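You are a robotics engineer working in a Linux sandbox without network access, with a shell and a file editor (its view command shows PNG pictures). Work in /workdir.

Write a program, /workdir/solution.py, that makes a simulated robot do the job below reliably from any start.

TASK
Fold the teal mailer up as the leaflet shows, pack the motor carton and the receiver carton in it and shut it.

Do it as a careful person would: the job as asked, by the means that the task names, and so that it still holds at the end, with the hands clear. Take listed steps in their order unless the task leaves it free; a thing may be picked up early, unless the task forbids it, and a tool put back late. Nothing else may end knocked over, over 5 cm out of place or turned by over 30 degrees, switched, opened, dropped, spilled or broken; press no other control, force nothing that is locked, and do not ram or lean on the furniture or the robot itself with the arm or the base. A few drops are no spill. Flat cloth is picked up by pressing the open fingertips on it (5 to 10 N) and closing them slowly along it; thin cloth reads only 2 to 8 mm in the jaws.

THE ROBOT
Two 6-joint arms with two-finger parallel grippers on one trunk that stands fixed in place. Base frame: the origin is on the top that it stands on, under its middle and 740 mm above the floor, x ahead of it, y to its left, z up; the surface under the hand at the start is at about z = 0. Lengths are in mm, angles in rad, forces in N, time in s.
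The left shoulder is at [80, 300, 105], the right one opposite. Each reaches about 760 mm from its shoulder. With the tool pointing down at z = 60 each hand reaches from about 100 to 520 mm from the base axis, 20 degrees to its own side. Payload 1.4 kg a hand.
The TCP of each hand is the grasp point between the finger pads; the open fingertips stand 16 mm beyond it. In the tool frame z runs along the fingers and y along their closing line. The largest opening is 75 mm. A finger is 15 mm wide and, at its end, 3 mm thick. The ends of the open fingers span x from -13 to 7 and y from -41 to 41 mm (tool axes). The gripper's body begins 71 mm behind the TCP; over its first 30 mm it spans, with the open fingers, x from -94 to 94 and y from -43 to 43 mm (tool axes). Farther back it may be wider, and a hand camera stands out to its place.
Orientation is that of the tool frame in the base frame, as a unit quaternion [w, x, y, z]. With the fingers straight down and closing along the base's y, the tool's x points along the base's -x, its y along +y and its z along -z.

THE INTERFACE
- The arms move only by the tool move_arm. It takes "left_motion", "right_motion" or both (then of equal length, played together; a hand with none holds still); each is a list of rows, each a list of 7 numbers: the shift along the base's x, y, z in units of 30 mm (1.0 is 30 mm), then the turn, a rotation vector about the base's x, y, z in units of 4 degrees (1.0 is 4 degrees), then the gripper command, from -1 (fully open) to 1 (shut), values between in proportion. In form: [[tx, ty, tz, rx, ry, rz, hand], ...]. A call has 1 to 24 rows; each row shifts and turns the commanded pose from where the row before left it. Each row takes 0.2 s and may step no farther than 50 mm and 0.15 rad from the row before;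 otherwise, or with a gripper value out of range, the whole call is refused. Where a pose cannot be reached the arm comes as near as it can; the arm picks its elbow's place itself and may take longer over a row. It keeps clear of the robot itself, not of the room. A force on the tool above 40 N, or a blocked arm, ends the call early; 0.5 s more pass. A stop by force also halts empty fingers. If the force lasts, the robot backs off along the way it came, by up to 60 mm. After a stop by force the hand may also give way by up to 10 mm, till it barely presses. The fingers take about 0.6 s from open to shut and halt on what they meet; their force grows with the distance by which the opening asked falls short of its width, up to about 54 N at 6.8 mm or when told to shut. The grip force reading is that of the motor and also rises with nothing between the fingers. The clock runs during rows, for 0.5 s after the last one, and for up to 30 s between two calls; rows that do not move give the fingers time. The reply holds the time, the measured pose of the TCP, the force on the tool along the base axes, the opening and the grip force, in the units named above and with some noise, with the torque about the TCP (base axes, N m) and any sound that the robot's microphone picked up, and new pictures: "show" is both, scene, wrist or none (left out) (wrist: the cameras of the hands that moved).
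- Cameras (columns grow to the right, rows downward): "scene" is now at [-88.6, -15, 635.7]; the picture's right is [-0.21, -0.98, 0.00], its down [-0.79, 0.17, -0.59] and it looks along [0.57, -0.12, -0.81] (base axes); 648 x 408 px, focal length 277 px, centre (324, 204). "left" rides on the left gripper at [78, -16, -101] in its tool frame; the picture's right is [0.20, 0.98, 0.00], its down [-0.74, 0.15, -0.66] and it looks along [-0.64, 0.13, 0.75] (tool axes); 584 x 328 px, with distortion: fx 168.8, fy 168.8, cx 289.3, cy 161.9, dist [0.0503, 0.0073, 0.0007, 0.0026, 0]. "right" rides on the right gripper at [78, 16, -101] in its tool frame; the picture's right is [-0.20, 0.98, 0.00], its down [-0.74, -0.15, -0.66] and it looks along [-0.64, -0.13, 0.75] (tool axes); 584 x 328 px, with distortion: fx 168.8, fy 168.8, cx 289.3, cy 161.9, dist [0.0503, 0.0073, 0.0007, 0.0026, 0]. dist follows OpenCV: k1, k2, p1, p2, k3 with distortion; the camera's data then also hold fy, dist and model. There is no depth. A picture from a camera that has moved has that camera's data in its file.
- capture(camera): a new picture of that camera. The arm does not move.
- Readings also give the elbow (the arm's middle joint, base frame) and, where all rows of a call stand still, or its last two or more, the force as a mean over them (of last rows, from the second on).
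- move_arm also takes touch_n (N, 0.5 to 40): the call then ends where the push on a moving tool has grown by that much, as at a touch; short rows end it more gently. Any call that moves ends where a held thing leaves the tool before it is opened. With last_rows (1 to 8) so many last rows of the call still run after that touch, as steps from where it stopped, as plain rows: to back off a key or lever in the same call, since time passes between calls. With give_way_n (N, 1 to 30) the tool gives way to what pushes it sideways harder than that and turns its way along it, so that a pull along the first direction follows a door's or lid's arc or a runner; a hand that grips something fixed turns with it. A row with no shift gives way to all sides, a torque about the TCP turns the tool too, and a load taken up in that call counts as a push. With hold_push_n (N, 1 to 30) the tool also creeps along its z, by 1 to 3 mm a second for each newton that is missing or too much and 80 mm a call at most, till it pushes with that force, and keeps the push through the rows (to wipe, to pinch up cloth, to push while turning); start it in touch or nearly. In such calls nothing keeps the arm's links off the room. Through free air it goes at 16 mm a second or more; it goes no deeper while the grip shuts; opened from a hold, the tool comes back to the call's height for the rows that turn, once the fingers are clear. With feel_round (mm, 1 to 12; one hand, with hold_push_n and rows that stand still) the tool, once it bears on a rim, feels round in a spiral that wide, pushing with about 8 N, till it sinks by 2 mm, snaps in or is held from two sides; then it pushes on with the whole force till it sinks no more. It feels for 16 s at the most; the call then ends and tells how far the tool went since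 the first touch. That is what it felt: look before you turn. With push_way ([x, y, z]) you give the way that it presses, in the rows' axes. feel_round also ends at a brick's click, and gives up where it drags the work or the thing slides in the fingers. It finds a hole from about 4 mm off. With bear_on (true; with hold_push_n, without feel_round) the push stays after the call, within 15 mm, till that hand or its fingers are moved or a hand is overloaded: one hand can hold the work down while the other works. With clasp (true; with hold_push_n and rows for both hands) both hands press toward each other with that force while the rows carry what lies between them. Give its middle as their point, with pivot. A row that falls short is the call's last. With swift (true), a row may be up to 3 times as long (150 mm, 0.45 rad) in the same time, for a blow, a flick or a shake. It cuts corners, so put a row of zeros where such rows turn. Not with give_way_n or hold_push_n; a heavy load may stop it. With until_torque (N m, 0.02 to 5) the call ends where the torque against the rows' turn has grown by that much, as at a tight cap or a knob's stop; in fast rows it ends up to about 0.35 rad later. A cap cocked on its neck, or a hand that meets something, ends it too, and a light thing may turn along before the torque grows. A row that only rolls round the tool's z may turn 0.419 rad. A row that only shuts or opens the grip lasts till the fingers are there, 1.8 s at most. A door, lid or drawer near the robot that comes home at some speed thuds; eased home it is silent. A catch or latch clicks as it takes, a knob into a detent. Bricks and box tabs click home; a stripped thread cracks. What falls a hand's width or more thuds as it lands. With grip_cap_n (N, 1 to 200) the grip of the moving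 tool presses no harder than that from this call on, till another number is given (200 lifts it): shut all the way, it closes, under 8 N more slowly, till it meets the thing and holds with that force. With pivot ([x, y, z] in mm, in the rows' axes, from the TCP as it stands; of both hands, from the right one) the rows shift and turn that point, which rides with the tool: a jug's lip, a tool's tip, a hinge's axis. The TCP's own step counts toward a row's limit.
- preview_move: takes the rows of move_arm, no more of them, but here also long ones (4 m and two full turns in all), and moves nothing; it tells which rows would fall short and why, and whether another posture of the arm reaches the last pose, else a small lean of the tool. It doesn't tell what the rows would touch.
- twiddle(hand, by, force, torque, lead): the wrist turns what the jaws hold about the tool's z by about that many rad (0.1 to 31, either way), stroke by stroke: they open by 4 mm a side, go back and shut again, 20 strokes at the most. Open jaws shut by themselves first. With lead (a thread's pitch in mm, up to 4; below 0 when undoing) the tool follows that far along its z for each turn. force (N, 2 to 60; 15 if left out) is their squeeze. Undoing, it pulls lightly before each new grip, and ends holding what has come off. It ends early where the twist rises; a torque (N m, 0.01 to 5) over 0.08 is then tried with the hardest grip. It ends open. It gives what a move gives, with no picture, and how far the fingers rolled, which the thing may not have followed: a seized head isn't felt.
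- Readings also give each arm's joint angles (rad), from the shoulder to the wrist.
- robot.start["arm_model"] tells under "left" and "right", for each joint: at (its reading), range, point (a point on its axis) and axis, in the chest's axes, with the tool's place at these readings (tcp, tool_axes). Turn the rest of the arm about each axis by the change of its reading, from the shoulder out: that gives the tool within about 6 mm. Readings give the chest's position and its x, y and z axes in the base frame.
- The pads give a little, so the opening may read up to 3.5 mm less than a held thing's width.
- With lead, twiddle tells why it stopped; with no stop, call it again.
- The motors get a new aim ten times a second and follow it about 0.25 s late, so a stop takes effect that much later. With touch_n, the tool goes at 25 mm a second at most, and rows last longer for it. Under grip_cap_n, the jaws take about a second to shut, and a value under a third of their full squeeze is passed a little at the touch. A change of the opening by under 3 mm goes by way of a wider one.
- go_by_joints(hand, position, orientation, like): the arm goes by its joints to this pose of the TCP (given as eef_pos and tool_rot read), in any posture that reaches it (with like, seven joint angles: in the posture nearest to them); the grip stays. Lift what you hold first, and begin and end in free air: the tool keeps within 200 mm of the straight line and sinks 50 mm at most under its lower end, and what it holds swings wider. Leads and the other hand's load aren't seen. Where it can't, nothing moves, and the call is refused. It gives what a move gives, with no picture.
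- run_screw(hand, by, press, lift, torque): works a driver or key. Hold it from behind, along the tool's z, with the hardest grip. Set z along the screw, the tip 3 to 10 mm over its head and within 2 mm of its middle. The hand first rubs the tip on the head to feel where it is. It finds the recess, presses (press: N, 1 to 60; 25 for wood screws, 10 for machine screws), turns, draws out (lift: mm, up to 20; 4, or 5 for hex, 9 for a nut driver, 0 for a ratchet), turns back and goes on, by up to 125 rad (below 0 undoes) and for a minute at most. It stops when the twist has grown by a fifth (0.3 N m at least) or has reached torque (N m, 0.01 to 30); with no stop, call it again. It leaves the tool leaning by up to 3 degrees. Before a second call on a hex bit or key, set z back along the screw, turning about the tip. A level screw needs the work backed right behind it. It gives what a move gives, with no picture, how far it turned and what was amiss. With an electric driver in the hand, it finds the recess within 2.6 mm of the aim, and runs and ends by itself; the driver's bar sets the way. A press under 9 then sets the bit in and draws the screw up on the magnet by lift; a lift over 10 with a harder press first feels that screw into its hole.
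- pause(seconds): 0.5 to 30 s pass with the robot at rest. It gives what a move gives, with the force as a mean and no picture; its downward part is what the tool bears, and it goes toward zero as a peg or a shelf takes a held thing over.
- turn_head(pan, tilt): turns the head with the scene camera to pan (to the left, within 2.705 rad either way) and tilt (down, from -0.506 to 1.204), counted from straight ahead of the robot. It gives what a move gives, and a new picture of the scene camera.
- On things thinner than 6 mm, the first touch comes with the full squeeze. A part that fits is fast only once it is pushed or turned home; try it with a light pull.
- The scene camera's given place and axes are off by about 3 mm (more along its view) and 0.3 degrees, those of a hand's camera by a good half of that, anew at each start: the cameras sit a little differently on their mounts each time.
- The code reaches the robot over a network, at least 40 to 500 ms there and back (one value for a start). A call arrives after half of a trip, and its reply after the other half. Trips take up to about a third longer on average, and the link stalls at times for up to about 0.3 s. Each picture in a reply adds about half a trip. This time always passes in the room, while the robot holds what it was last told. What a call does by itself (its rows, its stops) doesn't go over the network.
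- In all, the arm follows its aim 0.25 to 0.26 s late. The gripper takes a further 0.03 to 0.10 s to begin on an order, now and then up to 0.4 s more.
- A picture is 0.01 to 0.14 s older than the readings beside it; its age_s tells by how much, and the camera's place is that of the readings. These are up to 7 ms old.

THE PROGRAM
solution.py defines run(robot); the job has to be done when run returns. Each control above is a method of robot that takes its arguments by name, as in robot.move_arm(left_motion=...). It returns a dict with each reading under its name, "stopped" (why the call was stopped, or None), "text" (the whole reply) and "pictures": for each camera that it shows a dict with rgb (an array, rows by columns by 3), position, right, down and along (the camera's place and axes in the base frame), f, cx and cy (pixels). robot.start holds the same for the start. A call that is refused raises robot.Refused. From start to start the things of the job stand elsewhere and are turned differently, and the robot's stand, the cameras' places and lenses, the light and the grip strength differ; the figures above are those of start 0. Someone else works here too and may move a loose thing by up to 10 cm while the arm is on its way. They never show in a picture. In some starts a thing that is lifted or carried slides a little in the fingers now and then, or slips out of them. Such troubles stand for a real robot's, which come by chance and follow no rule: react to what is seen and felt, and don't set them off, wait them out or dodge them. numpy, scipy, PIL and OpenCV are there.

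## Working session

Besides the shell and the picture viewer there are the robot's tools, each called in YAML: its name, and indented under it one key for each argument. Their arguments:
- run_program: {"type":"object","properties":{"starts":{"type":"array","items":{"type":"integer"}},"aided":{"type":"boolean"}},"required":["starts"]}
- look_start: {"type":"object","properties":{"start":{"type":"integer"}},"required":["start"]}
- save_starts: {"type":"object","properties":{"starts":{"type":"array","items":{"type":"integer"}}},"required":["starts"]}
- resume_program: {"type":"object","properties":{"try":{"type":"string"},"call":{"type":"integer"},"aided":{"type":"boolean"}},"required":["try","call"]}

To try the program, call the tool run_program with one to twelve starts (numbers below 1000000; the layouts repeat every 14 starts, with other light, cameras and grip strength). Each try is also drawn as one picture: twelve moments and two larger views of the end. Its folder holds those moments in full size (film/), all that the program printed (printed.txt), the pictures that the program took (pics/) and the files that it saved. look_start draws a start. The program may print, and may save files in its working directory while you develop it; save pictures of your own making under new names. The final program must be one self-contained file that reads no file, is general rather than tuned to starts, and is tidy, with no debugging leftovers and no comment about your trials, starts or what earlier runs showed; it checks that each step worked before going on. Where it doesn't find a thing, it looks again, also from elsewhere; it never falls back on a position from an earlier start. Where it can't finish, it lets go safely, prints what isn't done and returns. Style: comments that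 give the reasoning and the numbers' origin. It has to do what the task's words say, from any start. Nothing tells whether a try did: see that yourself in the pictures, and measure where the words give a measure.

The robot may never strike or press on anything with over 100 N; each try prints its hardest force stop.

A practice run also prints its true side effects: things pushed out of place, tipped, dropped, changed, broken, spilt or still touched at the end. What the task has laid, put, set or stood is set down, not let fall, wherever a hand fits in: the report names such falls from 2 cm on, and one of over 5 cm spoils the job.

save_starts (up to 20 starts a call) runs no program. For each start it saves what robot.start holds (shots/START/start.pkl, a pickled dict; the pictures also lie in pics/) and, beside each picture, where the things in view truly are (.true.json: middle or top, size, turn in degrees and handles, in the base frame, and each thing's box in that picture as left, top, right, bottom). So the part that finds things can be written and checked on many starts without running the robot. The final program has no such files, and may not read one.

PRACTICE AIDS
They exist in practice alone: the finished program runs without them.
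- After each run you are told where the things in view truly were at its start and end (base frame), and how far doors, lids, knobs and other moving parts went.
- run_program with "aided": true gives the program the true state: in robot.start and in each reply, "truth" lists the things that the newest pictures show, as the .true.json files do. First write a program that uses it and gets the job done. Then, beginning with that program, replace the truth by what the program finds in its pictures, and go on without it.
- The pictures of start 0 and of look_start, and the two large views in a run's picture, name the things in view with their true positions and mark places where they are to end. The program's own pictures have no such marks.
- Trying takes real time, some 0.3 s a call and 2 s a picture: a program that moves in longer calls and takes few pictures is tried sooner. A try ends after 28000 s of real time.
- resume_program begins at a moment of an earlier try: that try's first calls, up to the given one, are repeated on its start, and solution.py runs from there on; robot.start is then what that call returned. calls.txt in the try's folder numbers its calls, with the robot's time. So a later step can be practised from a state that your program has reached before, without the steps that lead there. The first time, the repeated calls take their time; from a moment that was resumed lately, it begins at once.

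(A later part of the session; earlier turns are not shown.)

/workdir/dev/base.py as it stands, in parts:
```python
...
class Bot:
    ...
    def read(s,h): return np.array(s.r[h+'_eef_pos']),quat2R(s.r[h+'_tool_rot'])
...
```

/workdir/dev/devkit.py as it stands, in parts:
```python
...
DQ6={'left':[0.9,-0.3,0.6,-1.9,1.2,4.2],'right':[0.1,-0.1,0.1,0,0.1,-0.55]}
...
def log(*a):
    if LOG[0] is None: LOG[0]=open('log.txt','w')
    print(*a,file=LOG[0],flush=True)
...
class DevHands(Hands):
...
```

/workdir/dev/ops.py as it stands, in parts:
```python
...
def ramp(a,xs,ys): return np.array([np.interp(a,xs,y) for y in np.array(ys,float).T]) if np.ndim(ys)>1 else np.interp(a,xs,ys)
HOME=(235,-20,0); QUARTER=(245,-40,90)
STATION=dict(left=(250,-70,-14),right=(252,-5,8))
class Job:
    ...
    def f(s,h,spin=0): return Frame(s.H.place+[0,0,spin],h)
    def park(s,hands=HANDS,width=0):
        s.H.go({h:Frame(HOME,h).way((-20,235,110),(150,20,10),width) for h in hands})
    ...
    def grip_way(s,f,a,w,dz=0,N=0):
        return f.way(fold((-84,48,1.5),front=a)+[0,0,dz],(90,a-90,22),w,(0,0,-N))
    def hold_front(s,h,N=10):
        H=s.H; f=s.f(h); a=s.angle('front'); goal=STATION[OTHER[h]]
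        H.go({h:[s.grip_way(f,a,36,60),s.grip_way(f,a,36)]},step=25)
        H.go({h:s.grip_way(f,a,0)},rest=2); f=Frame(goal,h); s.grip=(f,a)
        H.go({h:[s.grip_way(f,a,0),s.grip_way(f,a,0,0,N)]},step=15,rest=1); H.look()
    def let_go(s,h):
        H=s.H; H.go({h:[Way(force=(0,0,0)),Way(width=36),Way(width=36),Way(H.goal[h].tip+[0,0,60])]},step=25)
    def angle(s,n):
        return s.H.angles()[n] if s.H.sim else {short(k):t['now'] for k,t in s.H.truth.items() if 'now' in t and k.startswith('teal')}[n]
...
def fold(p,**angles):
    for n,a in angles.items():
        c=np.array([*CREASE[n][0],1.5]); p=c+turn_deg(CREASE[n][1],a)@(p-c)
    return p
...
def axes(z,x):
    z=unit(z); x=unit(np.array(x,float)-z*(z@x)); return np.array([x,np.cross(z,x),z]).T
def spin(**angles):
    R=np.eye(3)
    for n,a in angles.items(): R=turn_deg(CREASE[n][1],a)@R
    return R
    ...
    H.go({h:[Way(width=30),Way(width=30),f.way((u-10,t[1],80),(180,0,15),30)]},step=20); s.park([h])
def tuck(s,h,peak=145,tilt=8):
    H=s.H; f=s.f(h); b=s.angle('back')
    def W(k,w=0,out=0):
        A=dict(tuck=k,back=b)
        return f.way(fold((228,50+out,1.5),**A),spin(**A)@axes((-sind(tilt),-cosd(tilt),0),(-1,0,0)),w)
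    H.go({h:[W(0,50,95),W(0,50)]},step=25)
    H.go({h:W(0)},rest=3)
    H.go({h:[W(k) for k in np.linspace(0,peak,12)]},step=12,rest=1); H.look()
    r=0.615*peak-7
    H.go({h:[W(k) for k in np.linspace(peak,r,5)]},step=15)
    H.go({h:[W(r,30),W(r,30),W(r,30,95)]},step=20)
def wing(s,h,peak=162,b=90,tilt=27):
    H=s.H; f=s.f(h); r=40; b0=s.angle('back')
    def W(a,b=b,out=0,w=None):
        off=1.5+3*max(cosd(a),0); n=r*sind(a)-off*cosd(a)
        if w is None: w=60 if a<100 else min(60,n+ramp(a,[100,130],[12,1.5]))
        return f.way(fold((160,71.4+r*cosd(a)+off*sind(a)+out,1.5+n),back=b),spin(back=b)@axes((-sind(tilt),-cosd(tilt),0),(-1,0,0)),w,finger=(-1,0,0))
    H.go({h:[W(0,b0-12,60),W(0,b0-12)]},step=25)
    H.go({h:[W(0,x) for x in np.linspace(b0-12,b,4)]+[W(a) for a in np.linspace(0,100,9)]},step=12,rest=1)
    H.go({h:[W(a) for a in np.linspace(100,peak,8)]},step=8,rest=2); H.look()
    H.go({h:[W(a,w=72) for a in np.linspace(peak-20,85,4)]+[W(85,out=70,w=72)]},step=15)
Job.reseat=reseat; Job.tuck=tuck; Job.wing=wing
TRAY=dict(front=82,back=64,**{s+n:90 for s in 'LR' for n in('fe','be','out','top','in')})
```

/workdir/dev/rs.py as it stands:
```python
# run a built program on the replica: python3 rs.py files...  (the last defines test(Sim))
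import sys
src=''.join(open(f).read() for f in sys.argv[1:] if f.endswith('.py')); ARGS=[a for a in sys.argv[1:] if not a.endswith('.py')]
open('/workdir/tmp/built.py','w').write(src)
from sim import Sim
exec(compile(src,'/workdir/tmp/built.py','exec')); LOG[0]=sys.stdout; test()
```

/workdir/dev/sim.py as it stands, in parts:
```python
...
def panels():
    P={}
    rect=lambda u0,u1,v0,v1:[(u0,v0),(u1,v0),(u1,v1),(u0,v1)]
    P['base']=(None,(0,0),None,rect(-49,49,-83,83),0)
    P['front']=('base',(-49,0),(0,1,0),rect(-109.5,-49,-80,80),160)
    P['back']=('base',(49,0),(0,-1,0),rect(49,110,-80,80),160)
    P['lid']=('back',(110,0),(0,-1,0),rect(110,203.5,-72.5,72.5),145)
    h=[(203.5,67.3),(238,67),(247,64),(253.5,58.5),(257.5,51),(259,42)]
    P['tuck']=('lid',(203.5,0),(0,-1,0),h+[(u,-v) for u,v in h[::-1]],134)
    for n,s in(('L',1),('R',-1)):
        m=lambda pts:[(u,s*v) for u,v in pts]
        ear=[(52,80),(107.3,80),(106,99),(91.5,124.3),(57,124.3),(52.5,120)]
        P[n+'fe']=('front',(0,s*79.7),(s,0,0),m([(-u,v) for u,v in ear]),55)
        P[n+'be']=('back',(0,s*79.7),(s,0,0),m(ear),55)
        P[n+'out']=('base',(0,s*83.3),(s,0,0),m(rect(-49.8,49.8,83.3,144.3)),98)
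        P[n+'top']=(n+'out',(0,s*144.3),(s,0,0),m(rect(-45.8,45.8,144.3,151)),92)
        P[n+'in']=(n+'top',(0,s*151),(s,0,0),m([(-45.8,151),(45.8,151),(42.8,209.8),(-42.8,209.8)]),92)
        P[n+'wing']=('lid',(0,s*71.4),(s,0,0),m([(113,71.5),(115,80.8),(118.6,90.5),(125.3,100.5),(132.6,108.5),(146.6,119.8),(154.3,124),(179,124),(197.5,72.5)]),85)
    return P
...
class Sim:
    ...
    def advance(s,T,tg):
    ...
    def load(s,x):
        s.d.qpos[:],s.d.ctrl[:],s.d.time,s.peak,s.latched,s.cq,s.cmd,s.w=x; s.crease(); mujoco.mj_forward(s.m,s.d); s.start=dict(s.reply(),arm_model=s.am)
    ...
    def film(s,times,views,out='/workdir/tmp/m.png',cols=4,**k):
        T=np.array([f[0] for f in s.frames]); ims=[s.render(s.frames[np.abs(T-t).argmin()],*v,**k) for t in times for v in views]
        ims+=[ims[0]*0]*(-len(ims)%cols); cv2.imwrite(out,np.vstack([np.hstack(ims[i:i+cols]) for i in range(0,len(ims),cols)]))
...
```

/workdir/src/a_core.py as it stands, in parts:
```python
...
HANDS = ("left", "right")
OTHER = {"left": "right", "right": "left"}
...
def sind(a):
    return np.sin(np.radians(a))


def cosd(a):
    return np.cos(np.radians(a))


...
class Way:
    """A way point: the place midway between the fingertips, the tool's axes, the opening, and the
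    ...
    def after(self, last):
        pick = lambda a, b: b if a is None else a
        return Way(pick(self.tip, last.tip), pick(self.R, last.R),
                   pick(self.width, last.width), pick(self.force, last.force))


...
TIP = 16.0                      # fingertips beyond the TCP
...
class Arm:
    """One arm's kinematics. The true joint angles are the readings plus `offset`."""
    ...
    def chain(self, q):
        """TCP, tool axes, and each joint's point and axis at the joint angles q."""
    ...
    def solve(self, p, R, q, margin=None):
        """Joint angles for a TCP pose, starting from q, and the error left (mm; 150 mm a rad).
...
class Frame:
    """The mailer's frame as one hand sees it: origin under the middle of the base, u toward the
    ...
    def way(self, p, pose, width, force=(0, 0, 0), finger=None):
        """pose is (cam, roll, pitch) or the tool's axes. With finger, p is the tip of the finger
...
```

```bash
cd /workdir/dev; cat > fake.py <<'EOF'
class Fake:
    """kinematics only: records joint margins of all way points"""
    sim=True
    def __init__(s,place,angles):
        d=pickle.load(open('/workdir/shots/6/start.pkl','rb')); s.arm={h:Arm(d['arm_model'][h],np.array([0,0,105.])) for h in HANDS}
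        s.place=np.array(place,float); s.A=angles; s.goal={h:Frame(HOME,h).way((-20,235,110),(150,20,10),0) for h in HANDS}
        s.q={h:s.arm[h].solve(g.tip-TIP*g.R[:,2],g.R,s.arm[h].at)[0] for h,g in s.goal.items()}; s.lo=np.full(6,9.); s.ey=-999; s.pole=999; s.miss=0; s.reading={}
    def go(s,moves,*a,**k):
        for h,ws in moves.items():
            A=s.arm[h]
            for w in (ws if isinstance(ws,list) else [ws]):
                g=s.goal[h]=w.after(s.goal[h]); q,m=A.solve(g.tip-TIP*g.R[:,2],g.R,s.q[h]); s.q[h]=q; s.miss=max(s.miss,m)
                s.lo=np.minimum(s.lo,np.minimum(q-A.limits[:,0],A.limits[:,1]-q)); P=A.chain(q)[2]
                if h=='left': s.ey=max(s.ey,P[2][1])
                cam=g.tip+g.R@[95,0,-130]
                s.pole=min(s.pole,*(np.hypot(*p[:2])-r for p,r in((P[3],45),(P[4],45),(P[5],35),(cam,20))))
    def tip(s,h): return s.goal[h].tip
    def angles(s): return s.A
    def look(s): pass
    def report(s): pass
    def __str__(s): return f'miss {s.miss:.0f} margin {np.degrees(s.lo).round(0)} elbow {s.ey:.0f} pole {s.pole:.0f}'
EOF
cat > t.py <<'EOF'
def test():
    for name,op in (('tuck8',lambda J,h:J.tuck(h)),('tuck0',lambda J,h:J.tuck(h,tilt=0)),('wing',lambda J,h:J.wing(h))):
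      for h,places in (('left',[(x,y,a) for x in(200,240) for y in(-60,) for a in(0,15,30)]),('right',[(x,y,-a) for x in(200,240) for y in(0,) for a in(0,15,30)])):
        for p in places:
            F=Fake(p,TRAY); J=Job(F); op(J,h); print(name,h,p,F)
EOF
python3 rs.py ../src/a_core.py devkit.py ops.py fake.py t.py
```

```text
tuck8 left (200, -60, 0) miss 0 margin [133.  59.   8. -20.   6.   3.] elbow 327 pole 224
tuck8 left (200, -60, 15) miss 0 margin [120.  22.  -1. -29.  14.   1.] elbow 389 pole 186
tuck8 left (200, -60, 30) miss 0 margin [ 95.  -1.  -4. -36.  27.  -2.] elbow 538 pole 136
tuck8 left (240, -60, 0) miss 0 margin [139.  72.  16. -14.   6.   4.] elbow 310 pole 243
tuck8 left (240, -60, 15) miss 0 margin [129.  42.   5. -21.  14.   1.] elbow 349 pole 216
tuck8 left (240, -60, 30) miss 0 margin [113.   9.  -0. -28.  27.  -1.] elbow 482 pole 163
tuck8 right (200, 0, 0) miss 0 margin [142.  64.   1. -31.   2. -22.] elbow -999 pole 254
tuck8 right (200, 0, -15) miss 0 margin [135.  21. -11. -50.   5.   2.] elbow -999 pole 226
tuck8 right (200, 0, -30) miss 0 margin [ 110.   23.  -46. -112.    5.   -1.] elbow -999 pole 185
tuck8 right (240, 0, 0) miss 0 margin [143.  75.   9. -23.   3.  -9.] elbow -999 pole 272
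tuck8 right (240, 0, -15) miss 0 margin [137.  39.  -3. -32.   5.   3.] elbow -999 pole 248
tuck8 right (240, 0, -30) miss 0 margin [126.  -6. -11. -54.   8.  -0.] elbow -999 pole 209
tuck0 left (200, -60, 0) miss 0 margin [139.  73.  10.  -4.   4.  -1.] elbow 307 pole 239
tuck0 left (200, -60, 15) miss 0 margin [129.  32.  -2. -12.  15.  -1.] elbow 351 pole 207
tuck0 left (200, -60, 30) miss 0 margin [109. -13.  -7. -20.  30.  -1.] elbow 505 pole 162
tuck0 left (240, -60, 0) miss 0 margin [144.  84.  18.   1.   4.  -1.] elbow 300 pole 261
tuck0 left (240, -60, 15) miss 0 margin [137.  55.   2.  -7.  14.  -1.] elbow 322 pole 232
tuck0 left (240, -60, 30) miss 0 margin [121.   6.  -2. -14.  29.  -1.] elbow 436 pole 189
tuck0 right (200, 0, 0) miss 0 margin [ 140.   86.   41.  -47.  -22. -181.] elbow -999 pole 282
tuck0 right (200, 0, -15) miss 1 margin [ 132.   79.   24.  -41.  -43. -181.] elbow -999 pole 247
tuck0 right (200, 0, -30) miss 1 margin [ 119.   66.    6.  -39.  -81. -181.] elbow -999 pole 199
tuck0 right (240, 0, 0) miss 0 margin [ 142.   80.   51.  -52.  -19. -181.] elbow -999 pole 314
tuck0 right (240, 0, -15) miss 0 margin [ 135.   88.   32.  -44.  -38. -181.] elbow -999 pole 276
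tuck0 right (240, 0, -30) miss 0 margin [126.  -3. -10. -26.   6.  -1.] elbow -999 pole 232
wing left (200, -60, 0) miss 0 margin [128.  63.  35.  10.  19.  43.] elbow 344 pole 210
wing left (200, -60, 15) miss 0 margin [119.  37.  22.  36.  19.  63.] elbow 399 pole 182
wing left (200, -60, 30) miss 0 margin [105.  23.  18.  54.  20.  84.] elbow 503 pole 131
wing left (240, -60, 0) miss 0 margin [134.  74.  41.   3.  19.  41.] elbow 318 pole 237
wing left (240, -60, 15) miss 0 margin [127.  50.  26.  34.  19.  63.] elbow 362 pole 207
wing left (240, -60, 30) miss 0 margin [116.  31.  19.  60.  20.  88.] elbow 454 pole 168
wing right (200, 0, 0) miss 0 margin [139.  61.  32.  -7.  21.  24.] elbow -999 pole 241
wing right (200, 0, -15) miss 0 margin [131.  38.  23.   9.  19.  33.] elbow -999 pole 216
wing right (200, 0, -30) miss 0 margin [115.   7.  18.  16.  19.  37.] elbow -999 pole 175
wing right (240, 0, 0) miss 0 margin [144.  72.  39. -13.  21.  25.] elbow -999 pole 266
wing right (240, 0, -15) miss 0 margin [137.  50.  27.   8.  19.  36.] elbow -999 pole 238
wing right (240, 0, -30) miss 0 margin [127.  20.  20.  23.  20.  47.] elbow -999 pole 207
```

```bash
cd /workdir/dev; python3 - <<'EOF'
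s=open('ops.py').read()
a=s.index("def tuck(s,h"); b=s.index("def wing(s,h")
s=s[:a]+'''def side_on(tilt): return axes((-sind(tilt),-cosd(tilt),0),(-1,0,0))
def tuck(s,h,peak=170,tilt=55,hold=35,b=88,l=10):
    H=s.H; f=s.f(h); o=OTHER[h]; g=s.f(o); b0=s.angle('back'); l0=s.angle('lid'); r=40
    def G(w,b=b0,l=l0,out=0):
        A=dict(lid=l,back=b)
        return g.way(fold((150+out*sind(hold),60+out*cosd(hold),1.5),**A),spin(**A)@side_on(hold),w)
    A=dict(lid=l,back=b)
    def W(a,out=0,w=None,behind=0):
        off=1.5+3*max(cosd(a),0); n=r*sind(a)-off*cosd(a)
        if w is None: w=60 if a<100 else min(60,n+ramp(a,[100,130],[12,1.5]))
        return f.way(fold((203.5+r*cosd(a)+off*sind(a)+out,10+out,1.5+n-behind),**A),spin(**A)@side_on(tilt),w,finger=(-1,0,0))
    H.go({o:[G(55,out=80),G(55)]},step=25)
    H.go({o:G(0)},rest=2)
    H.go({o:G(0,b,l)},step=12,rest=1)
    H.go({h:[Way(W(0,behind=20).tip+f.axes@[0,110,0],W(0).R,60),W(0,behind=20)]},step=25)
    H.go({h:[W(a) for a in np.linspace(0,110,10)]},step=12,rest=1); H.look()
    H.go({h:[W(a) for a in np.linspace(110,peak,8)]},step=8,rest=2); H.look()
    H.go({h:[W(a,w=72) for a in np.linspace(peak-20,85,4)]+[W(85,out=20,w=72),Way(W(85,out=20,w=72).tip+f.axes@[0,110,0])]},step=15)
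    H.go({o:[G(0,75,3),G(55,75,3),G(55,75,3),G(55,75,3,80)]},step=15)
'''+s[b:]
s=s.replace("spin(back=b)@axes((-sind(tilt),-cosd(tilt),0),(-1,0,0))","spin(back=b)@side_on(tilt)").replace("TRAY=dict(","TRAY=dict(lid=0,")
s=s.replace("def wing(s,h,peak=162,b=90,tilt=27)","def wing(s,h,peak=162,b=90,tilt=33)")
open('ops.py','w').write(s)
EOF
cat > t.py <<'EOF'
def test():
    for name,op in (('tuck',lambda J,h:J.tuck(h)),('wing',lambda J,h:J.wing(h))):
      for h,places in (('left',[(x,y,a) for x in(190,230) for y in(-60,-20) for a in(-8,0,8)]),('right',[(x,y,-a) for x in(190,230) for y in(-60,-20) for a in(-8,0,8)])):
        for p in places:
            F=Fake(p,TRAY); J=Job(F); op(J,h); print(name,h,p,F)
EOF
python3 rs.py ../src/a_core.py devkit.py ops.py fake.py t.py
```

```text
tuck left (190, -60, -8) miss 0 margin [110.  45.  28.  -3.  29.  30.] elbow 336 pole 146
tuck left (190, -60, 0) miss 0 margin [108.  55.  33.  -9.  30.  24.] elbow 358 pole 137
tuck left (190, -60, 8) miss 0 margin [106.  62.  39. -15.  31.  18.] elbow 380 pole 128
tuck left (190, -20, -8) miss 0 margin [113.  49.  28.   8.  30.  45.] elbow 341 pole 159
tuck left (190, -20, 0) miss 0 margin [111.  57.  32.   1.  29.  37.] elbow 363 pole 151
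tuck left (190, -20, 8) miss 0 margin [109.  56.  38.  -7.  29.  31.] elbow 388 pole 143
tuck left (230, -60, -8) miss 0 margin [116.  57.  33.  -4.  29.  31.] elbow 312 pole 181
tuck left (230, -60, 0) miss 0 margin [114.  66.  39. -12.  30.  25.] elbow 332 pole 171
tuck left (230, -60, 8) miss 0 margin [113.  67.  46. -20.  31.  17.] elbow 352 pole 161
tuck left (230, -20, -8) miss 0 margin [120.  60.  33.   7.  29.  44.] elbow 318 pole 191
tuck left (230, -20, 0) miss 0 margin [118.  67.  39.  -3.  29.  36.] elbow 336 pole 182
tuck left (230, -20, 8) miss 0 margin [116.  62.  46. -13.  30.  29.] elbow 357 pole 173
tuck right (190, -60, 8) miss 0 margin [120.  64.  33.   4.  30.  32.] elbow 369 pole 185
tuck right (190, -60, 0) miss 0 margin [122.  57.  37.   7.  29.  43.] elbow 349 pole 192
tuck right (190, -60, -8) miss 0 margin [119.  50.  43.   9.  29.  53.] elbow 327 pole 183
tuck right (190, -20, 8) miss 0 margin [118.  56.  30.  12.  29.  47.] elbow 386 pole 176
tuck right (190, -20, 0) miss 0 margin [116.  58.  34.  12.  29.  51.] elbow 362 pole 170
tuck right (190, -20, -8) miss 0 margin [114.  51.  40.   1.  29.  42.] elbow 339 pole 163
tuck right (230, -60, 8) miss 0 margin [127.  71.  38.   5.  30.  30.] elbow 341 pole 208
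tuck right (230, -60, 0) miss 0 margin [130.  66.  43.   9.  29.  40.] elbow 322 pole 217
tuck right (230, -60, -8) miss 0 margin [128.  58.  50.   2.  29.  49.] elbow 303 pole 209
tuck right (230, -20, 8) miss 0 margin [125.  65.  35.  11.  29.  42.] elbow 352 pole 206
tuck right (230, -20, 0) miss 0 margin [123.  66.  40.   7.  29.  48.] elbow 332 pole 197
tuck right (230, -20, -8) miss 0 margin [121.  59.  47.  -6.  29.  39.] elbow 313 pole 189
wing left (190, -60, -8) miss 0 margin [127.  74.  46.  -6.  25.  36.] elbow 324 pole 211
wing left (190, -60, 0) miss 0 margin [124.  62.  38.   8.  24.  44.] elbow 348 pole 198
wing left (190, -60, 8) miss 0 margin [120.  49.  31.  20.  23.  52.] elbow 375 pole 186
wing left (190, -20, -8) miss 0 margin [133.  71.  43. -12.  27.  28.] elbow 333 pole 229
wing left (190, -20, 0) miss 0 margin [131.  62.  37.  -1.  25.  33.] elbow 356 pole 218
wing left (190, -20, 8) miss 0 margin [127.  48.  31.   8.  24.  38.] elbow 381 pole 206
wing left (230, -60, -8) miss 0 margin [132.  63.  51. -16.  25.  34.] elbow 300 pole 242
wing left (230, -60, 0) miss 0 margin [130.  72.  45.   1.  24.  42.] elbow 321 pole 225
wing left (230, -60, 8) miss 0 margin [127.  60.  36.  15.  23.  51.] elbow 344 pole 210
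wing left (230, -20, -8) miss 0 margin [138.  63.  51. -22.  27.  27.] elbow 308 pole 260
wing left (230, -20, 0) miss 0 margin [137.  72.  43.  -8.  25.  32.] elbow 328 pole 244
wing left (230, -20, 8) miss 0 margin [134.  60.  37.   4.  24.  38.] elbow 349 pole 229
wing right (190, -60, 8) miss 0 margin [141.  68.  43. -23.  31.   2.] elbow -999 pole 277
wing right (190, -60, 0) miss 0 margin [137.  58.  37. -15.  31.   8.] elbow -999 pole 265
wing right (190, -60, -8) miss 0 margin [132.  48.  31.  -9.  29.  13.] elbow -999 pole 254
wing right (190, -20, 8) miss 0 margin [140.  68.  42. -18.  29.  20.] elbow -999 pole 251
wing right (190, -20, 0) miss 0 margin [139.  59.  36.  -9.  27.  24.] elbow -999 pole 240
wing right (190, -20, -8) miss 0 margin [136.  49.  31.  -2.  26.  27.] elbow -999 pole 229
wing right (230, -60, 8) miss 0 margin [142.  60.  49. -32.  31.   3.] elbow -999 pole 308
wing right (230, -60, 0) miss 0 margin [139.  69.  43. -21.  31.  11.] elbow -999 pole 291
wing right (230, -60, -8) miss 0 margin [134.  60.  37. -13.  29.  20.] elbow -999 pole 275
wing right (230, -20, 8) miss 0 margin [145.  62.  50. -27.  30.  19.] elbow -999 pole 281
wing right (230, -20, 0) miss 0 margin [144.  69.  43. -15.  28.  24.] elbow -999 pole 265
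wing right (230, -20, -8) miss 0 margin [140.  61.  36.  -5.  26.  28.] elbow -999 pole 251
```

```bash
cd /workdir/dev; python3 - <<'EOF'
s=open('ops.py').read()
s=s.replace("def hold_front(s,h,N=10):\n        H=s.H; f=s.f(h); a=s.angle('front'); goal=STATION[OTHER[h]]","def hold_front(s,h,N=10,goal=None):\n        H=s.H; f=s.f(h); a=s.angle('front'); goal=goal or STATION[OTHER[h]]")
s=s.replace("1.5+n),back=b),spin(back=b)@side_on(tilt),w,finger=(-1,0,0))","1.5+n),back=b),spin(back=90)@side_on(tilt),w,finger=(-1,0,0))")
open('ops.py','w').write(s)
EOF
cat > m1.py <<'EOF'
def flaps(J):
    J.hold_front('right',2,(232,-30,2)); J.let_go('right'); J.park(); J.t0=J.H.reading['t']
    J.tuck('right'); J.park(); J.t1=J.H.reading['t']
    J.hold_front('left',10,(235,-20,-14)); J.wing('right'); J.park(['right']); J.let_go('left'); J.park()
    J.hold_front('right',10,(235,-60,6)); J.wing('left'); J.park(['left']); J.let_go('right'); J.park()
def run(robot):
    H=DevHands(robot,DQ6,('046_start6',144)); J=Job(H)
def test():
    S=Sim(place=(249,-68,-14),edge=400,angles=TRAY); H=DevHands(S); J=Job(H)
    try:
        J.park(); flaps(J)
    except GiveUp as e: log('GIVEUP',e)
    S.film(np.linspace(J.t0+2,J.t0+34,12),[(150,30)],c=(280,-40,110),sc=0.8)
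EOF
python3 rs.py ../src/a_core.py devkit.py ops.py m1.py
```

```text
#1 t1.8 l [-104.6  266.   111.2] err [-3.1 -0.4  1.2] F [ 0.4 -0.2 -0.6] w 0
#1 t1.8 r [  9.5 190.4 111.2] err [-2.7  0.7  1.2] F [ 0.2 -0.3 -1. ] w 0
     [249. -68. -14.] tilt 0 front=82 back=62 Lfe=90 Lbe=90 Lout=90 Ltop=90 Lin=90 Rfe=90 Rbe=90 Rout=90 Rtop=90 Rin=90 | click L:1 click R:1
#2 t4.5 r [-54.7  49.9  33.9] err [-0.9  1.9 -2.2] F [-0.1  0.2  1.3] w 36.0
     [249. -68. -14.] tilt 0  | 
#3 t5.4 r [-53.6  49.3  34.2] err [-0.1  1.3 -2. ] F [-0.3  0.3  1.4] w 2.5
     [248.7 -67.8 -14. ] tilt 0  | r_pad/front:60
#4 t6.7 r [-53.4  49.4  34.2] err [-0.7  1.7 -2. ] F [-0.1  0.1 -0.9] w 2.5
     [231.1 -30.7   1.6] tilt 0  | r_pad/front:60
#5 t8.2 r [-52.1  46.4  98.6] err [ 0.7 -1.4  2.4] F [ 0.2 -0.2 -1.3] w 36.0
     [231.1 -30.4   1.8] tilt 0  | r_pad/front:60
#6 t10.7 l [-11.8 246.1 110.9] err [-3.6  0.3  0.9] F [ 0.4 -0.1 -0.2] w 0
#6 t10.7 r [-23.1 224.4 109.6] err [ 0.2  0.4 -0.4] F [-0.  -0.1 -0.2] w 0
#7 t13.6 l [95.3 58.8 89.5] err [-2.3 -1.2 -0.5] F [0.5 1.1 1. ] w 55.0
#8 t14.5 l [96.9 58.6 89.1] err [-1.3 -1.1 -1. ] F [0.4 1.1 1.2] w 2.6
     [230.4 -29.8   1.7] tilt 0  | l_pad/lid:32 l_pad/Lwing:29
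#9 t16.2 l [ 58.1  58.7 105.7] err [-1.4 -1.3  3.6] F [ 0.8 -1.  -1.4] w 2.5
     [217.3 -30.9   1.9] tilt 4 back=73 lid=21 | l_pad/lid:48 l_pad/Lwing:30
#10 t19.7 r [ 98.5   8.  201.3] err [-0.3 -1.9 -0.9] F [-0.2  0.7  1. ] w 60.0
     [218.8 -31.1   2. ] tilt 4  | l_pad/lid:48 l_pad/Lwing:21
#11 t22.4 r [ 95.   -3.1 193.7] err [ 39.1 -16.9  52.8] F [ -1.6  -4.3 -11.2] w 46.1
     [200.8 -24.9  -0.8] tilt 4 lid=30 tuck=2 | l_pad/lid:48 l_pad/Lwing:28 r_f1/tuck:8 l_f3/tuck:7 r_f2/tuck:14 l_f4/tuck:3
#12 t24.7 r [100.    1.4 149.1] err [ 21.6 -12.7  33.3] F [ 0.2 -3.3 -8.9] w 9.7
     [193.2 -24.4  -0.5] tilt 0 back=64 lid=34 | l_pad/lid:45 l_pad/Lwing:26 l_f3/tuck:6 l_f4/tuck:5 r_f2/tuck:14 r_f3/tuck:16 r_f4/tuck:8 r_rail/tuck:16
#13 t28.6 r [ 57.8 142.5 179.6] err [0.  0.4 0.1] F [ 0.1 -0.2 -0.3] w 72.0
     [206.1 -28.3   1.1] tilt 1 back=72 lid=25 tuck=0 | l_pad/lid:48 l_pad/Lwing:29 l_f3/tuck:6 l_f4/tuck:3 r_rail/tuck:8 r_f4/tuck:9 r_f3/tuck:4 r_f2/tuck:4 r_f1/tuck:3 r_f0/tuck:3
#14 t31.3 l [ 89.  123.7 144.8] err [1.  0.5 0.4] F [-0.1 -0.6 -0.6] w 55.0
     [226.9 -29.    2.4] tilt 0 back=62 lid=14 | l_pad/lid:41 l_pad/Lwing:29
#15 t33.8 l [ -2.3 244.5 109.8] err [-0.6  0.2 -0.2] F [ 0.1 -0.  -0. ] w 0
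#15 t33.8 r [-22.  225.5 109.3] err [-0.7  0.2 -0.7] F [0.1 0.1 0.5] w 0
     [226.9 -29.    2.4] tilt 0  | 
  ELBOW left 347 2.2
#16 t36.7 l [-55.4  49.9  33.4] err [-1.6  1.9 -2.8] F [-0.   0.2  1.2] w 36.0
#17 t37.6 l [-53.6  49.3  33.7] err [-0.2  1.  -2.5] F [-0.4  0.3  1.2] w 2.5
     [226.3 -29.4   2.3] tilt 0  | l_pad/front:60
#18 t39.3 l [-53.2  49.3  33.6] err [-1.   3.3 -2.6] F [-0.1 -0.  -9.2] w 2.5
     [234.9 -16.9 -13. ] tilt 0  | l_pad/front:60
#19 t42.2 r [154.5 109.2  83.6] err [-0.8 -1.1  0.2] F [-0.1  1.   0.9] w 60.0
     [234.4 -16.9 -13.3] tilt 0  | l_pad/front:60
#20 t46.5 r [ 46.2  72.  106.6] err [ 5.8  7.  -5.9] F [-1.3 -3.  -0.2] w 51.6
     [231.6 -16.  -14.5] tilt 9 front=92 back=73 lid=22 Rwing=97 | l_pad/front:60 r_f1/Rwing:1 r_f0/Rwing:2 r_pad/Rwing:4
#21 t48.8 r [ 49.3  58.2 102.4] err [  8.3  13.  -10.1] F [-1.6 -4.9 -0.3] w 15.7
     [237.   -7.6 -10.5] tilt 7 lid=18 Rwing=146 | l_pad/front:60 r_pad/Rwing:6 r_f3/tuck:0 r_f4/tuck:0 r_pad/lid:9
#22 t51.1 r [ 47.  155.1 112.3] err [ 0.1  0.2 -0.2] F [ 0.1 -0.3 -0.2] w 72.0
     [234.   -8.6 -12.5] tilt 0 front=83 lid=14 Rwing=83 | l_pad/front:61 r_pad/Rwing:5
#23 t53.4 r [ 36.6 244.3 109.7] err [ 0.1 -0.  -0.3] F [0.  0.  0.2] w 0
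     [233.6  -8.7 -12.8] tilt 0  | l_pad/front:60
#24 t55.3 l [-45.6  39.2  98.8] err [2.9 0.4 2.7] F [-0.  -0.4 -1.3] w 36.0
     [232.5  -9.4 -13.5] tilt 0  | l_pad/front:60
#25 t58.0 l [-69.2 214.6 109.8] err [ 0.   0.4 -0.2] F [-0.  -0.2 -0.4] w 0
#25 t58.0 r [ 40.2 243.1 109.9] err [ 0.1  0.1 -0.1] F [ 0.  -0.  -0.1] w 0
#26 t60.7 r [-54.9  50.1  33.6] err [-1.1  2.1 -2.6] F [-0.   0.1  1. ] w 36.0
     [232.5  -9.4 -13.5] tilt 0 back=71 | 
#27 t61.6 r [-53.6  49.5  33.8] err [-0.2  1.4 -2.3] F [-0.2  0.3  1. ] w 2.5
     [232.1  -9.1 -13.4] tilt 0 back=62 | r_pad/front:60
#28 t63.7 r [-53.2  49.5  33.7] err [-1.6  2.9 -2.5] F [-0.   0.  -9.1] w 2.5
     [233.8 -62.4   5. ] tilt 0  | r_pad/front:60
#29 t66.8 l [153.8 108.8  83.5] err [-1.2 -1.6 -0.1] F [-0.1  1.1  1. ] w 60.0
     [233.3 -62.4   5.3] tilt 0  | r_pad/front:60
#30 t71.1 l [ 45.8  72.9 106.6] err [ 5.8  7.8 -5.9] F [-1.1 -3.1 -0.4] w 51.6
     [230.7 -62.9   6.5] tilt 9 front=92 back=73 lid=22 Lwing=95 | r_pad/front:60 l_f1/Lwing:1 l_f0/Lwing:2 l_pad/Lwing:4
#31 t73.4 l [ 50.   59.1 102.5] err [ 10.   14.4 -10. ] F [-1.6 -4.9 -0.6] w 15.8
     [235.4 -71.3   2.3] tilt 6 front=89 lid=19 Lwing=144 | l_pad/Lwing:5 r_pad/front:60 l_pad/lid:9 l_f3/tuck:0 l_f4/tuck:0
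#32 t75.7 l [ 46.3 154.6 112.5] err [0.2 0.4 0. ] F [ 0.  -0.5 -0.4] w 72.0
     [232.4 -69.8   4.5] tilt 0 front=83 lid=14 Lwing=82 | l_pad/Lwing:4 r_pad/front:61
#33 t78.2 l [  7.4 285.1 109.8] err [ 0.   0.1 -0.2] F [-0. -0. -0.] w 0
     [231.9 -69.6   4.9] tilt 0  | r_pad/front:60
#34 t80.1 r [-46.4  39.9  98.3] err [ 2.1 -0.1  2.2] F [ 0.  -0.3 -1.2] w 36.0
     [231.  -68.9   5.5] tilt 0  | r_pad/front:60
#35 t82.6 l [ 11.2 284.3 110. ] err [ 0.1  0.2 -0. ] F [-0.  -0.1 -0.3] w 0
#35 t82.6 r [-33.6 184.1 109.7] err [ 0.1  0.3 -0.3] F [-0.  -0.1 -0.2] w 0
```

View /workdir/tmp/m.png

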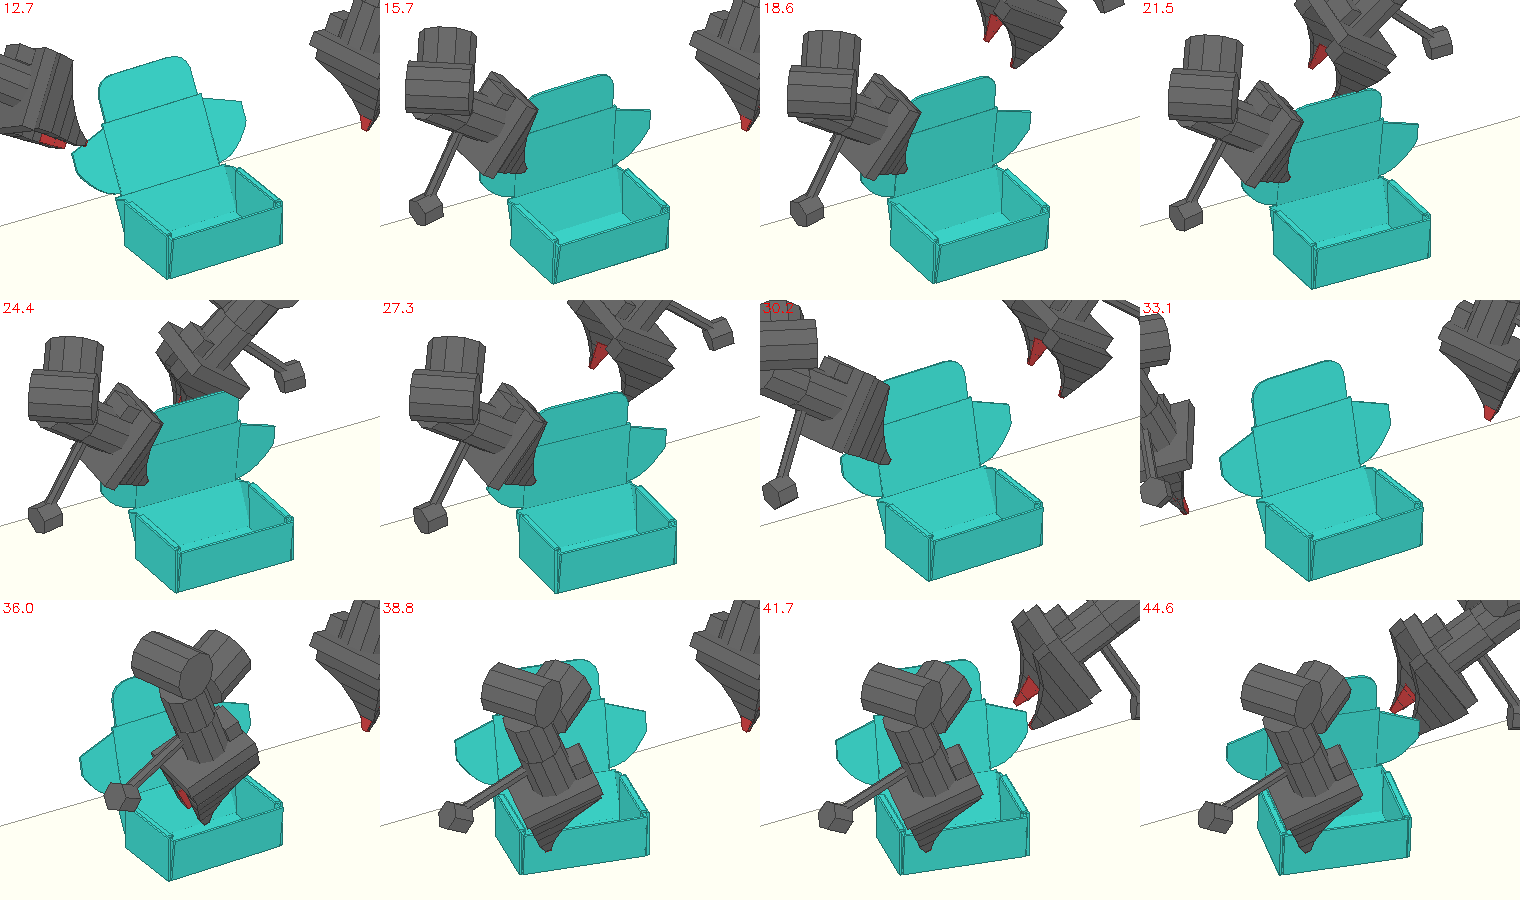

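```bash
cd /workdir/dev; python3 - <<'EOF'
s=open('ops.py').read()
s=s.replace("hold=35,b=88,l=10","hold=24,b=85,l=10").replace("fold((150+out*sind(hold),60+out*cosd(hold),1.5)","fold((152+out*sind(hold),63+out*cosd(hold),1.5)")
s=s.replace("H.go({h:[s.grip_way(f,a,0),s.grip_way(f,a,0,0,N)]},step=15,rest=1); H.look()","a=upright or a; H.go({h:[s.grip_way(f,a,0),s.grip_way(f,a,0,0,N)]},step=15,rest=1); H.look()").replace("def hold_front(s,h,N=10,goal=None)","def hold_front(s,h,N=10,goal=None,upright=None)")
open('ops.py','w').write(s)
s=open('m1.py').read()
s=s.replace("(232,-30,2)","(232,-50,8)").replace("(235,-20,-14))","(235,-20,-14),92)").replace("(235,-60,6))","(235,-60,6),92)")
open('m1.py','w').write(s)
EOF
python3 rs.py ../src/a_core.py devkit.py ops.py m1.py | sed -n '14,200p'
```

```text
#7 t14.0 l [96.5 62.4 90.1] err [-2.1 -0.6 -1.7] F [0.4 1.1 0.7] w 55.0
#8 t14.9 l [97.5 62.3 89.8] err [-1.4 -0.6 -1.9] F [0.3 1.2 0.8] w 2.6
     [230.  -51.6   7.7] tilt 0  | l_pad/lid:32 l_pad/Lwing:29
#9 t16.6 l [ 59.1  62.4 108.7] err [-0.8 -1.5  4.6] F [ 0.8 -1.7 -1.6] w 2.5
     [221.3 -53.8   7.8] tilt 5 back=73 lid=17 | l_pad/lid:42 l_pad/Lwing:29
#10 t20.1 r [105.5   7.2 199.3] err [-0.7 -2.  -0.7] F [-0.1  0.7  1.1] w 60.0
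     [221.3 -53.8   7.8] tilt 4  | l_pad/lid:49 l_pad/Lwing:21
#11 t22.8 r [ 77.    3.5 168.6] err [24.  -9.7 26.7] F [-1.2 -1.9 -7.1] w 46.3
     [209.8 -49.5   5.8] tilt 0 lid=23 tuck=30 | l_pad/lid:48 l_pad/Lwing:28 r_f2/tuck:2 r_f1/tuck:1 r_f0/tuck:1 r_pad/tuck:7 r_f3/tuck:3
#12 t25.1 r [ 85.1   7.8 127.6] err [14.7 -4.  11.5] F [-1.3 -0.9 -3. ] w 9.9
     [206.3 -48.8   4.2] tilt 0  | l_pad/lid:44 l_pad/Lwing:30 r_f0/tuck:5 r_f3/tuck:3 r_pad/tuck:5 r_f4/tuck:2 r_f2/tuck:1 l_f2/Lwing:1 r_f1/tuck:2 r_rail/tuck:5
#13 t29.0 r [ 63.8 141.  180.1] err [ 0.2  0.6 -0.2] F [ 0.1 -0.2 -0.4] w 72.0
     [209.8 -52.7   6.5] tilt 1 lid=20 tuck=13 | l_pad/lid:51 l_pad/Lwing:29 r_rail/tuck:4 r_f2/tuck:1 r_f3/tuck:2 r_f4/tuck:2 r_f1/tuck:2 r_f1/lid:0 r_f0/lid:1 r_f0/tuck:1 r_pad/tuck:3
#14 t31.5 l [ 81.  134.5 134.1] err [0.8 0.2 0.8] F [-0.1 -0.6 -0.5] w 55.0
     [231.2 -50.3   8.1] tilt 0 lid=8 | l_pad/lid:42 l_pad/Lwing:29
#15 t34.0 l [ 21.3 265.  109.9] err [-0.   0.1 -0.1] F [ 0. -0. -0.] w 0
#15 t34.0 r [-45.3 200.4 109.7] err [-0.4  0.1 -0.3] F [0.  0.  0.2] w 0
     [231.2 -50.3   8.1] tilt 0  | 
#16 t36.9 l [-55.5  50.   33.1] err [-1.7  2.  -3.1] F [0.  0.1 1. ] w 36.0
#17 t37.8 l [-53.6  49.4  33.4] err [-0.4  1.2 -2.7] F [-0.3  0.3  0.9] w 2.5
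     [230.5 -50.8   8. ] tilt 0  | l_pad/front:60
#18 t39.7 l [-48.1  49.4  33.6] err [ 2.5  2.1 -2.9] F [-0.5 -0.  -8.6] w 2.5
     [238.8 -19.5 -13.1] tilt 0 front=92 back=62 | l_pad/front:60
#19 t42.6 r [153.5 110.1  83.5] err [-0.8 -1.1  0.2] F [-0.1  1.   0.9] w 60.0
     [238.7 -19.5 -13.2] tilt 0  | l_pad/front:60
#20 t46.9 r [ 55.8  68.8 109.1] err [11.3  5.7 -3.4] F [-2.2 -3.  -0.4] w 51.5
     [233.  -18.7 -16.3] tilt 0 back=74 lid=23 Rwing=102 | l_pad/front:60 r_f1/Rwing:2 r_f0/Rwing:1 r_pad/Rwing:3
#21 t49.2 r [ 57.6  51.2 107.3] err [12.1 11.2 -5.2] F [-1.8 -6.  -1.8] w 15.8
     [237.7 -12.8 -13.2] tilt 0 lid=20 tuck=11 Rwing=153 | l_pad/front:60 r_pad/Rwing:4 r_pad/lid:8 r_f3/tuck:1
#22 t51.5 r [ 48.1 153.3 112.3] err [ 0.1  0.2 -0.2] F [ 0.1 -0.3 -0.2] w 72.0
     [237.8 -12.6 -13.2] tilt 0 lid=8 tuck=13 Rwing=87 | l_pad/front:60 r_pad/Rwing:4 r_pad/lid:2 r_f2/lid:0
#23 t53.8 r [ 33.6 241.2 109.7] err [ 0.  -0.  -0.3] F [0.  0.  0.2] w 0
     [237.8 -12.5 -13.3] tilt 0  | l_pad/front:60
#24 t55.7 l [-46.7  42.   99. ] err [ 2.1 -0.2  2.6] F [-0.2 -0.4 -1.7] w 36.0
     [238.2 -13.9 -13.1] tilt 0 front=83 | l_pad/front:60
#25 t58.4 l [-74.5 218.1 109.9] err [-0.1  0.3 -0.1] F [-0.  -0.2 -0.4] w 0
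#25 t58.4 r [ 32.  240.2 109.9] err [ 0.1  0.1 -0.1] F [ 0.  -0.  -0.1] w 0
     [238.2 -13.9 -13.1] tilt 0 back=72 | 
#26 t61.1 r [-54.9  50.   33.6] err [-1.1  2.  -2.6] F [-0.   0.2  1.1] w 36.0
     [238.2 -13.9 -13.1] tilt 0  | 
#27 t62.0 r [-53.5  49.4  33.9] err [-0.3  1.3 -2.3] F [-0.3  0.3  1.1] w 2.5
     [237.7 -13.7 -13. ] tilt 0  | r_pad/front:60
#28 t64.1 r [-48.1  49.4  34.1] err [ 1.8  1.7 -2.4] F [-0.4  0.1 -8.3] w 2.5
     [237.7 -60.5   5.4] tilt 0 front=92 back=62 | r_pad/front:60
#29 t67.2 l [153.  109.6  83.3] err [-1.2 -1.6 -0.1] F [-0.1  1.1  1. ] w 60.0
     [237.6 -60.5   5.5] tilt 0  | r_pad/front:60
#30 t71.5 l [ 56.   69.8 109.3] err [11.5  6.5 -3.2] F [-2.  -3.  -0.6] w 51.5
     [231.8 -60.7   8.5] tilt 0 back=74 lid=22 Lwing=100 | r_pad/front:60 l_f1/Lwing:2 l_f0/Lwing:1 l_pad/Lwing:3
#31 t73.8 l [ 57.8  52.9 107.9] err [12.7 12.4 -4.6] F [-1.6 -6.  -2.2] w 15.7
     [236.  -67.4   5.3] tilt 0 lid=19 Lwing=151 | l_pad/Lwing:4 r_pad/front:60 l_pad/lid:8 l_f3/tuck:1
#32 t76.1 l [ 47.7 154.1 112.5] err [0.2 0.4 0. ] F [ 0.  -0.5 -0.4] w 72.0
     [236.1 -67.7   5.3] tilt 0 lid=8 Lwing=86 | l_pad/lid:3 l_pad/Lwing:4 r_pad/front:60 l_f2/lid:0
#33 t78.6 l [  6.  283.6 109.8] err [-0.   0.1 -0.2] F [-0. -0. -0.] w 0
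     [236.  -67.8   5.5] tilt 0  | r_pad/front:60
#34 t80.5 r [-46.1  42.3  98.6] err [ 1.8 -0.4  2.1] F [-0.2 -0.3 -1.7] w 36.0
     [236.4 -65.8   5.2] tilt 0 front=83 | r_pad/front:60
#35 t83.0 l [  4.4 281.7 110. ] err [ 0.1  0.2 -0. ] F [-0.  -0.1 -0.3] w 0
#35 t83.0 r [-38.4 187.1 109.8] err [ 0.   0.6 -0.2] F [-0.  -0.2 -0.3] w 0
     [236.4 -65.8   5.2] tilt 0 back=72 | 
```

```bash
cd /workdir/dev; cat > t.py <<'EOF'
import mujoco
def test():
    S=Sim(place=(249,-68,-14),edge=400,angles=TRAY)
    j=S.m.joint('back').dofadr[0]
    for T in(0.03,0.06,0.1,0.15):
        S.d.qfrc_applied[j]=T; S.advance(1,{}); print(T,S.angles()['back'])
        f=np.zeros(6); C={}
        for i,(a,b) in enumerate(S.d.contact.geom):
            mujoco.mj_contactForce(S.m,S.d,i,f); C[S.gn[a]+'/'+S.gn[b]]=round(C.get(S.gn[a]+'/'+S.gn[b],0)+f[0],2)
        print(C)
EOF
python3 rs.py ../src/a_core.py devkit.py ops.py t.py
```

```text
0.03 71.00760659135258
{'table/base': np.float64(0.46), 'table/receiver': np.float64(0.4), 'table/motor': np.float64(0.4), 'Ltop/Lbe': np.float64(0.18), 'Rtop/Rbe': np.float64(0.18)}
0.06 71.17305028156056
{'table/base': np.float64(0.46), 'table/receiver': np.float64(0.4), 'table/motor': np.float64(0.4), 'Ltop/Lbe': np.float64(0.54), 'Rtop/Rbe': np.float64(0.54)}
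0.1 71.47073473297614
{'table/base': np.float64(0.48), 'table/receiver': np.float64(0.4), 'table/motor': np.float64(0.4), 'Ltop/Lbe': np.float64(1.26), 'Rtop/Rbe': np.float64(1.26)}
0.15 72.36749065385064
{'table/base': np.float64(0.48), 'table/receiver': np.float64(0.4), 'table/motor': np.float64(0.4), 'Lfe/Lin': np.float64(0.05), 'Rfe/Rin': np.float64(0.05), 'Ltop/Lbe': np.float64(3.89), 'Rtop/Rbe': np.float64(3.89)}
```

```bash
cd /workdir/dev; sed -i 's/ear=\[(52,80),(107.3,80),(106,99)/ear=[(52,80),(107.3,80),(104.5,99)/' sim.py; python3 - <<'EOF'
s=open('ops.py').read()
s=s.replace("l0=s.angle('lid'); r=40","l0=s.angle('lid'); r=46")
s=s.replace("""    def W(a,out=0,w=None,behind=0):
        off=1.5+3*max(cosd(a),0); n=r*sind(a)-off*cosd(a)
        if w is None: w=60 if a<100 else min(60,n+ramp(a,[100,130],[12,1.5]))
        return f.way(fold((203.5+r*cosd(a)+off*sind(a)+out,10+out,1.5+n-behind),**A),spin(**A)@side_on(tilt),w,finger=(-1,0,0))""",
"""    def W(a,out=0,w=None,behind=0):
        off=1.5+3*max(cosd(a),0); n=r*sind(a)-off*cosd(a); F=0
        if w is None:
            w=60 if a<100 else min(60,n+ramp(a,[100,130],[12,1.5])); F=3.3*(behind==0)
        return f.way(fold((203.5+r*cosd(a)+off*sind(a)+out,10+out,1.5+n-behind+ramp(a,[0,30,90,130],[0,12,8,0])),**A),spin(**A)@side_on(tilt),w,spin(**A)@[-F*sind(a),0,F*max(cosd(a),0)],finger=(-1,0,0))""")
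s=s.replace("""        if w is None: w=60 if a<100 else min(60,n+ramp(a,[100,130],[12,1.5]))
        return f.way(fold((160,71.4+r*cosd(a)+off*sind(a)+out,1.5+n),back=b),spin(back=90)@side_on(tilt),w,finger=(-1,0,0))""",
"""        F=0
        if w is None: w=60 if a<100 else min(60,n+ramp(a,[100,130],[12,1.5])); F=2.4*(b>80)
        return f.way(fold((160,71.4+r*cosd(a)+off*sind(a)+out,1.5+n+ramp(a,[0,30,90,130],[0,8,5,0])),back=b),spin(back=90)@side_on(tilt),w,(-F*max(cosd(a),0),-F*sind(a),0),finger=(-1,0,0))""")
open('ops.py','w').write(s)
EOF
python3 rs.py ../src/a_core.py devkit.py ops.py m1.py | sed -n '14,200p' | grep -A1 -E "^#(9|1[0-4]|19|2[0-2]|3[0-2]) "
```

```text
#9 t16.6 l [ 49.9  62.3 104.8] err [-2.8 -0.3  0.7] F [ 0.7 -0.7 -0.6] w 2.5
     [227.8 -51.3   7.4] tilt 2 back=85 lid=8 | l_pad/lid:42 l_pad/Lwing:30
#10 t20.1 r [ 93.4   8.1 205.3] err [-0.7 -2.  -0.7] F [-0.1  0.7  1.1] w 60.0
     [232.7 -51.2   7.7] tilt 2  | l_pad/lid:42 l_pad/Lwing:29
#11 t23.2 r [ 36.1   9.1 141.9] err [ 1.  -1.5  2.7] F [ 0.6 -0.3 -4.5] w 52.2
     [221.5 -50.6   4.9] tilt 0 lid=10 tuck=114 | l_pad/lid:48 l_pad/Lwing:29 r_f1/tuck:2 r_f0/tuck:2 r_pad/tuck:4 l_f2/Lwing:3
#12 t25.5 r [ 49.9   8.6 118.9] err [-1.2 -3.4  8.7] F [ 1.4 -1.1 -4.6] w 11.3
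     [225.1 -50.5   8. ] tilt 0 back=80 lid=15 tuck=167 | l_pad/lid:48 l_pad/Lwing:29 r_pad/tuck:5 r_pad/lid:5
#13 t29.4 r [ 24.3 141.7 179.3] err [ 0.1  0.5 -0.2] F [ 0.1 -0.2 -0.3] w 72.0
     [231.6 -50.3   7.8] tilt 0 back=87 lid=8 tuck=96 | l_pad/lid:48 l_pad/Lwing:29 r_pad/tuck:4
#14 t31.9 l [ 96.9 129.1 134.1] err [0.8 0.2 0.8] F [-0.1 -0.6 -0.5] w 55.0
     [225.3 -52.5  12.3] tilt 0 back=62 lid=-0 | l_pad/lid:41 l_pad/Lwing:30
--
#19 t43.2 r [152.8 112.5  83.4] err [-0.2 -0.3  0.1] F [-0.1  0.4  0.3] w 60.0
     [238.9 -19.1 -12.8] tilt 0  | l_pad/front:60 r_f1/Rwing:4
#20 t47.9 r [ 47.4  64.5 113.3] err [8.4 0.6 0.8] F [-1.7 -2.7  0.1] w 51.5
     [233.9 -18.7 -15.8] tilt 0 back=86 lid=2 tuck=99 Rwing=107 | l_pad/front:60 r_f1/Rwing:2 l_rail/tuck:1 r_pad/Rwing:3
#21 t50.2 r [ 49.6  52.3 114.5] err [7.7 6.2 2. ] F [-0.7 -6.7 -3.6] w 16.0
     [241.1  -8.3 -12.1] tilt 2 lid=4 Rwing=147 | l_rail/tuck:1 l_pad/front:60 r_pad/Rwing:5 r_f1/tuck:9 r_f2/tuck:14 r_pad/lid:10 r_f1/lid:0 r_f2/lid:5
#22 t52.5 r [ 40.3 158.6 112.3] err [ 0.1  0.2 -0.2] F [ 0.1 -0.3 -0.2] w 72.0
     [240.   -7.9 -12.9] tilt 0 back=62 lid=-0 tuck=96 Rwing=83 | l_pad/front:60 r_pad/lid:1 r_f2/tuck:2 r_pad/Rwing:2 r_f0/lid:0
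--
#30 t72.9 l [ 49.   65.  113.9] err [9.7 0.9 1.4] F [-1.7 -3.  -0.2] w 51.5
     [232.7 -60.9   8.1] tilt 0 back=86 lid=2 tuck=99 Lwing=107 | r_pad/front:60 l_f1/Lwing:2 r_rail/tuck:2 l_pad/Lwing:3
#31 t75.2 l [ 50.3  54.  114.5] err [9.3 8.6 2. ] F [-0.7 -7.  -3.7] w 15.9
     [239.2 -70.8   3.9] tilt 1 back=85 lid=4 tuck=97 Lwing=147 | l_pad/Lwing:5 r_rail/tuck:1 r_pad/front:60 l_f1/tuck:8 l_pad/lid:11 l_f2/tuck:10 l_f2/lid:1
#32 t77.5 l [ 40.6 158.7 112.5] err [0.2 0.3 0. ] F [ 0.  -0.5 -0.4] w 72.0
     [237.6 -72.    5.1] tilt 0 back=62 lid=-0 Lwing=83 | l_pad/lid:1 l_pad/Lwing:8 r_pad/front:60 l_f2/tuck:2 r_rail/tuck:0
```

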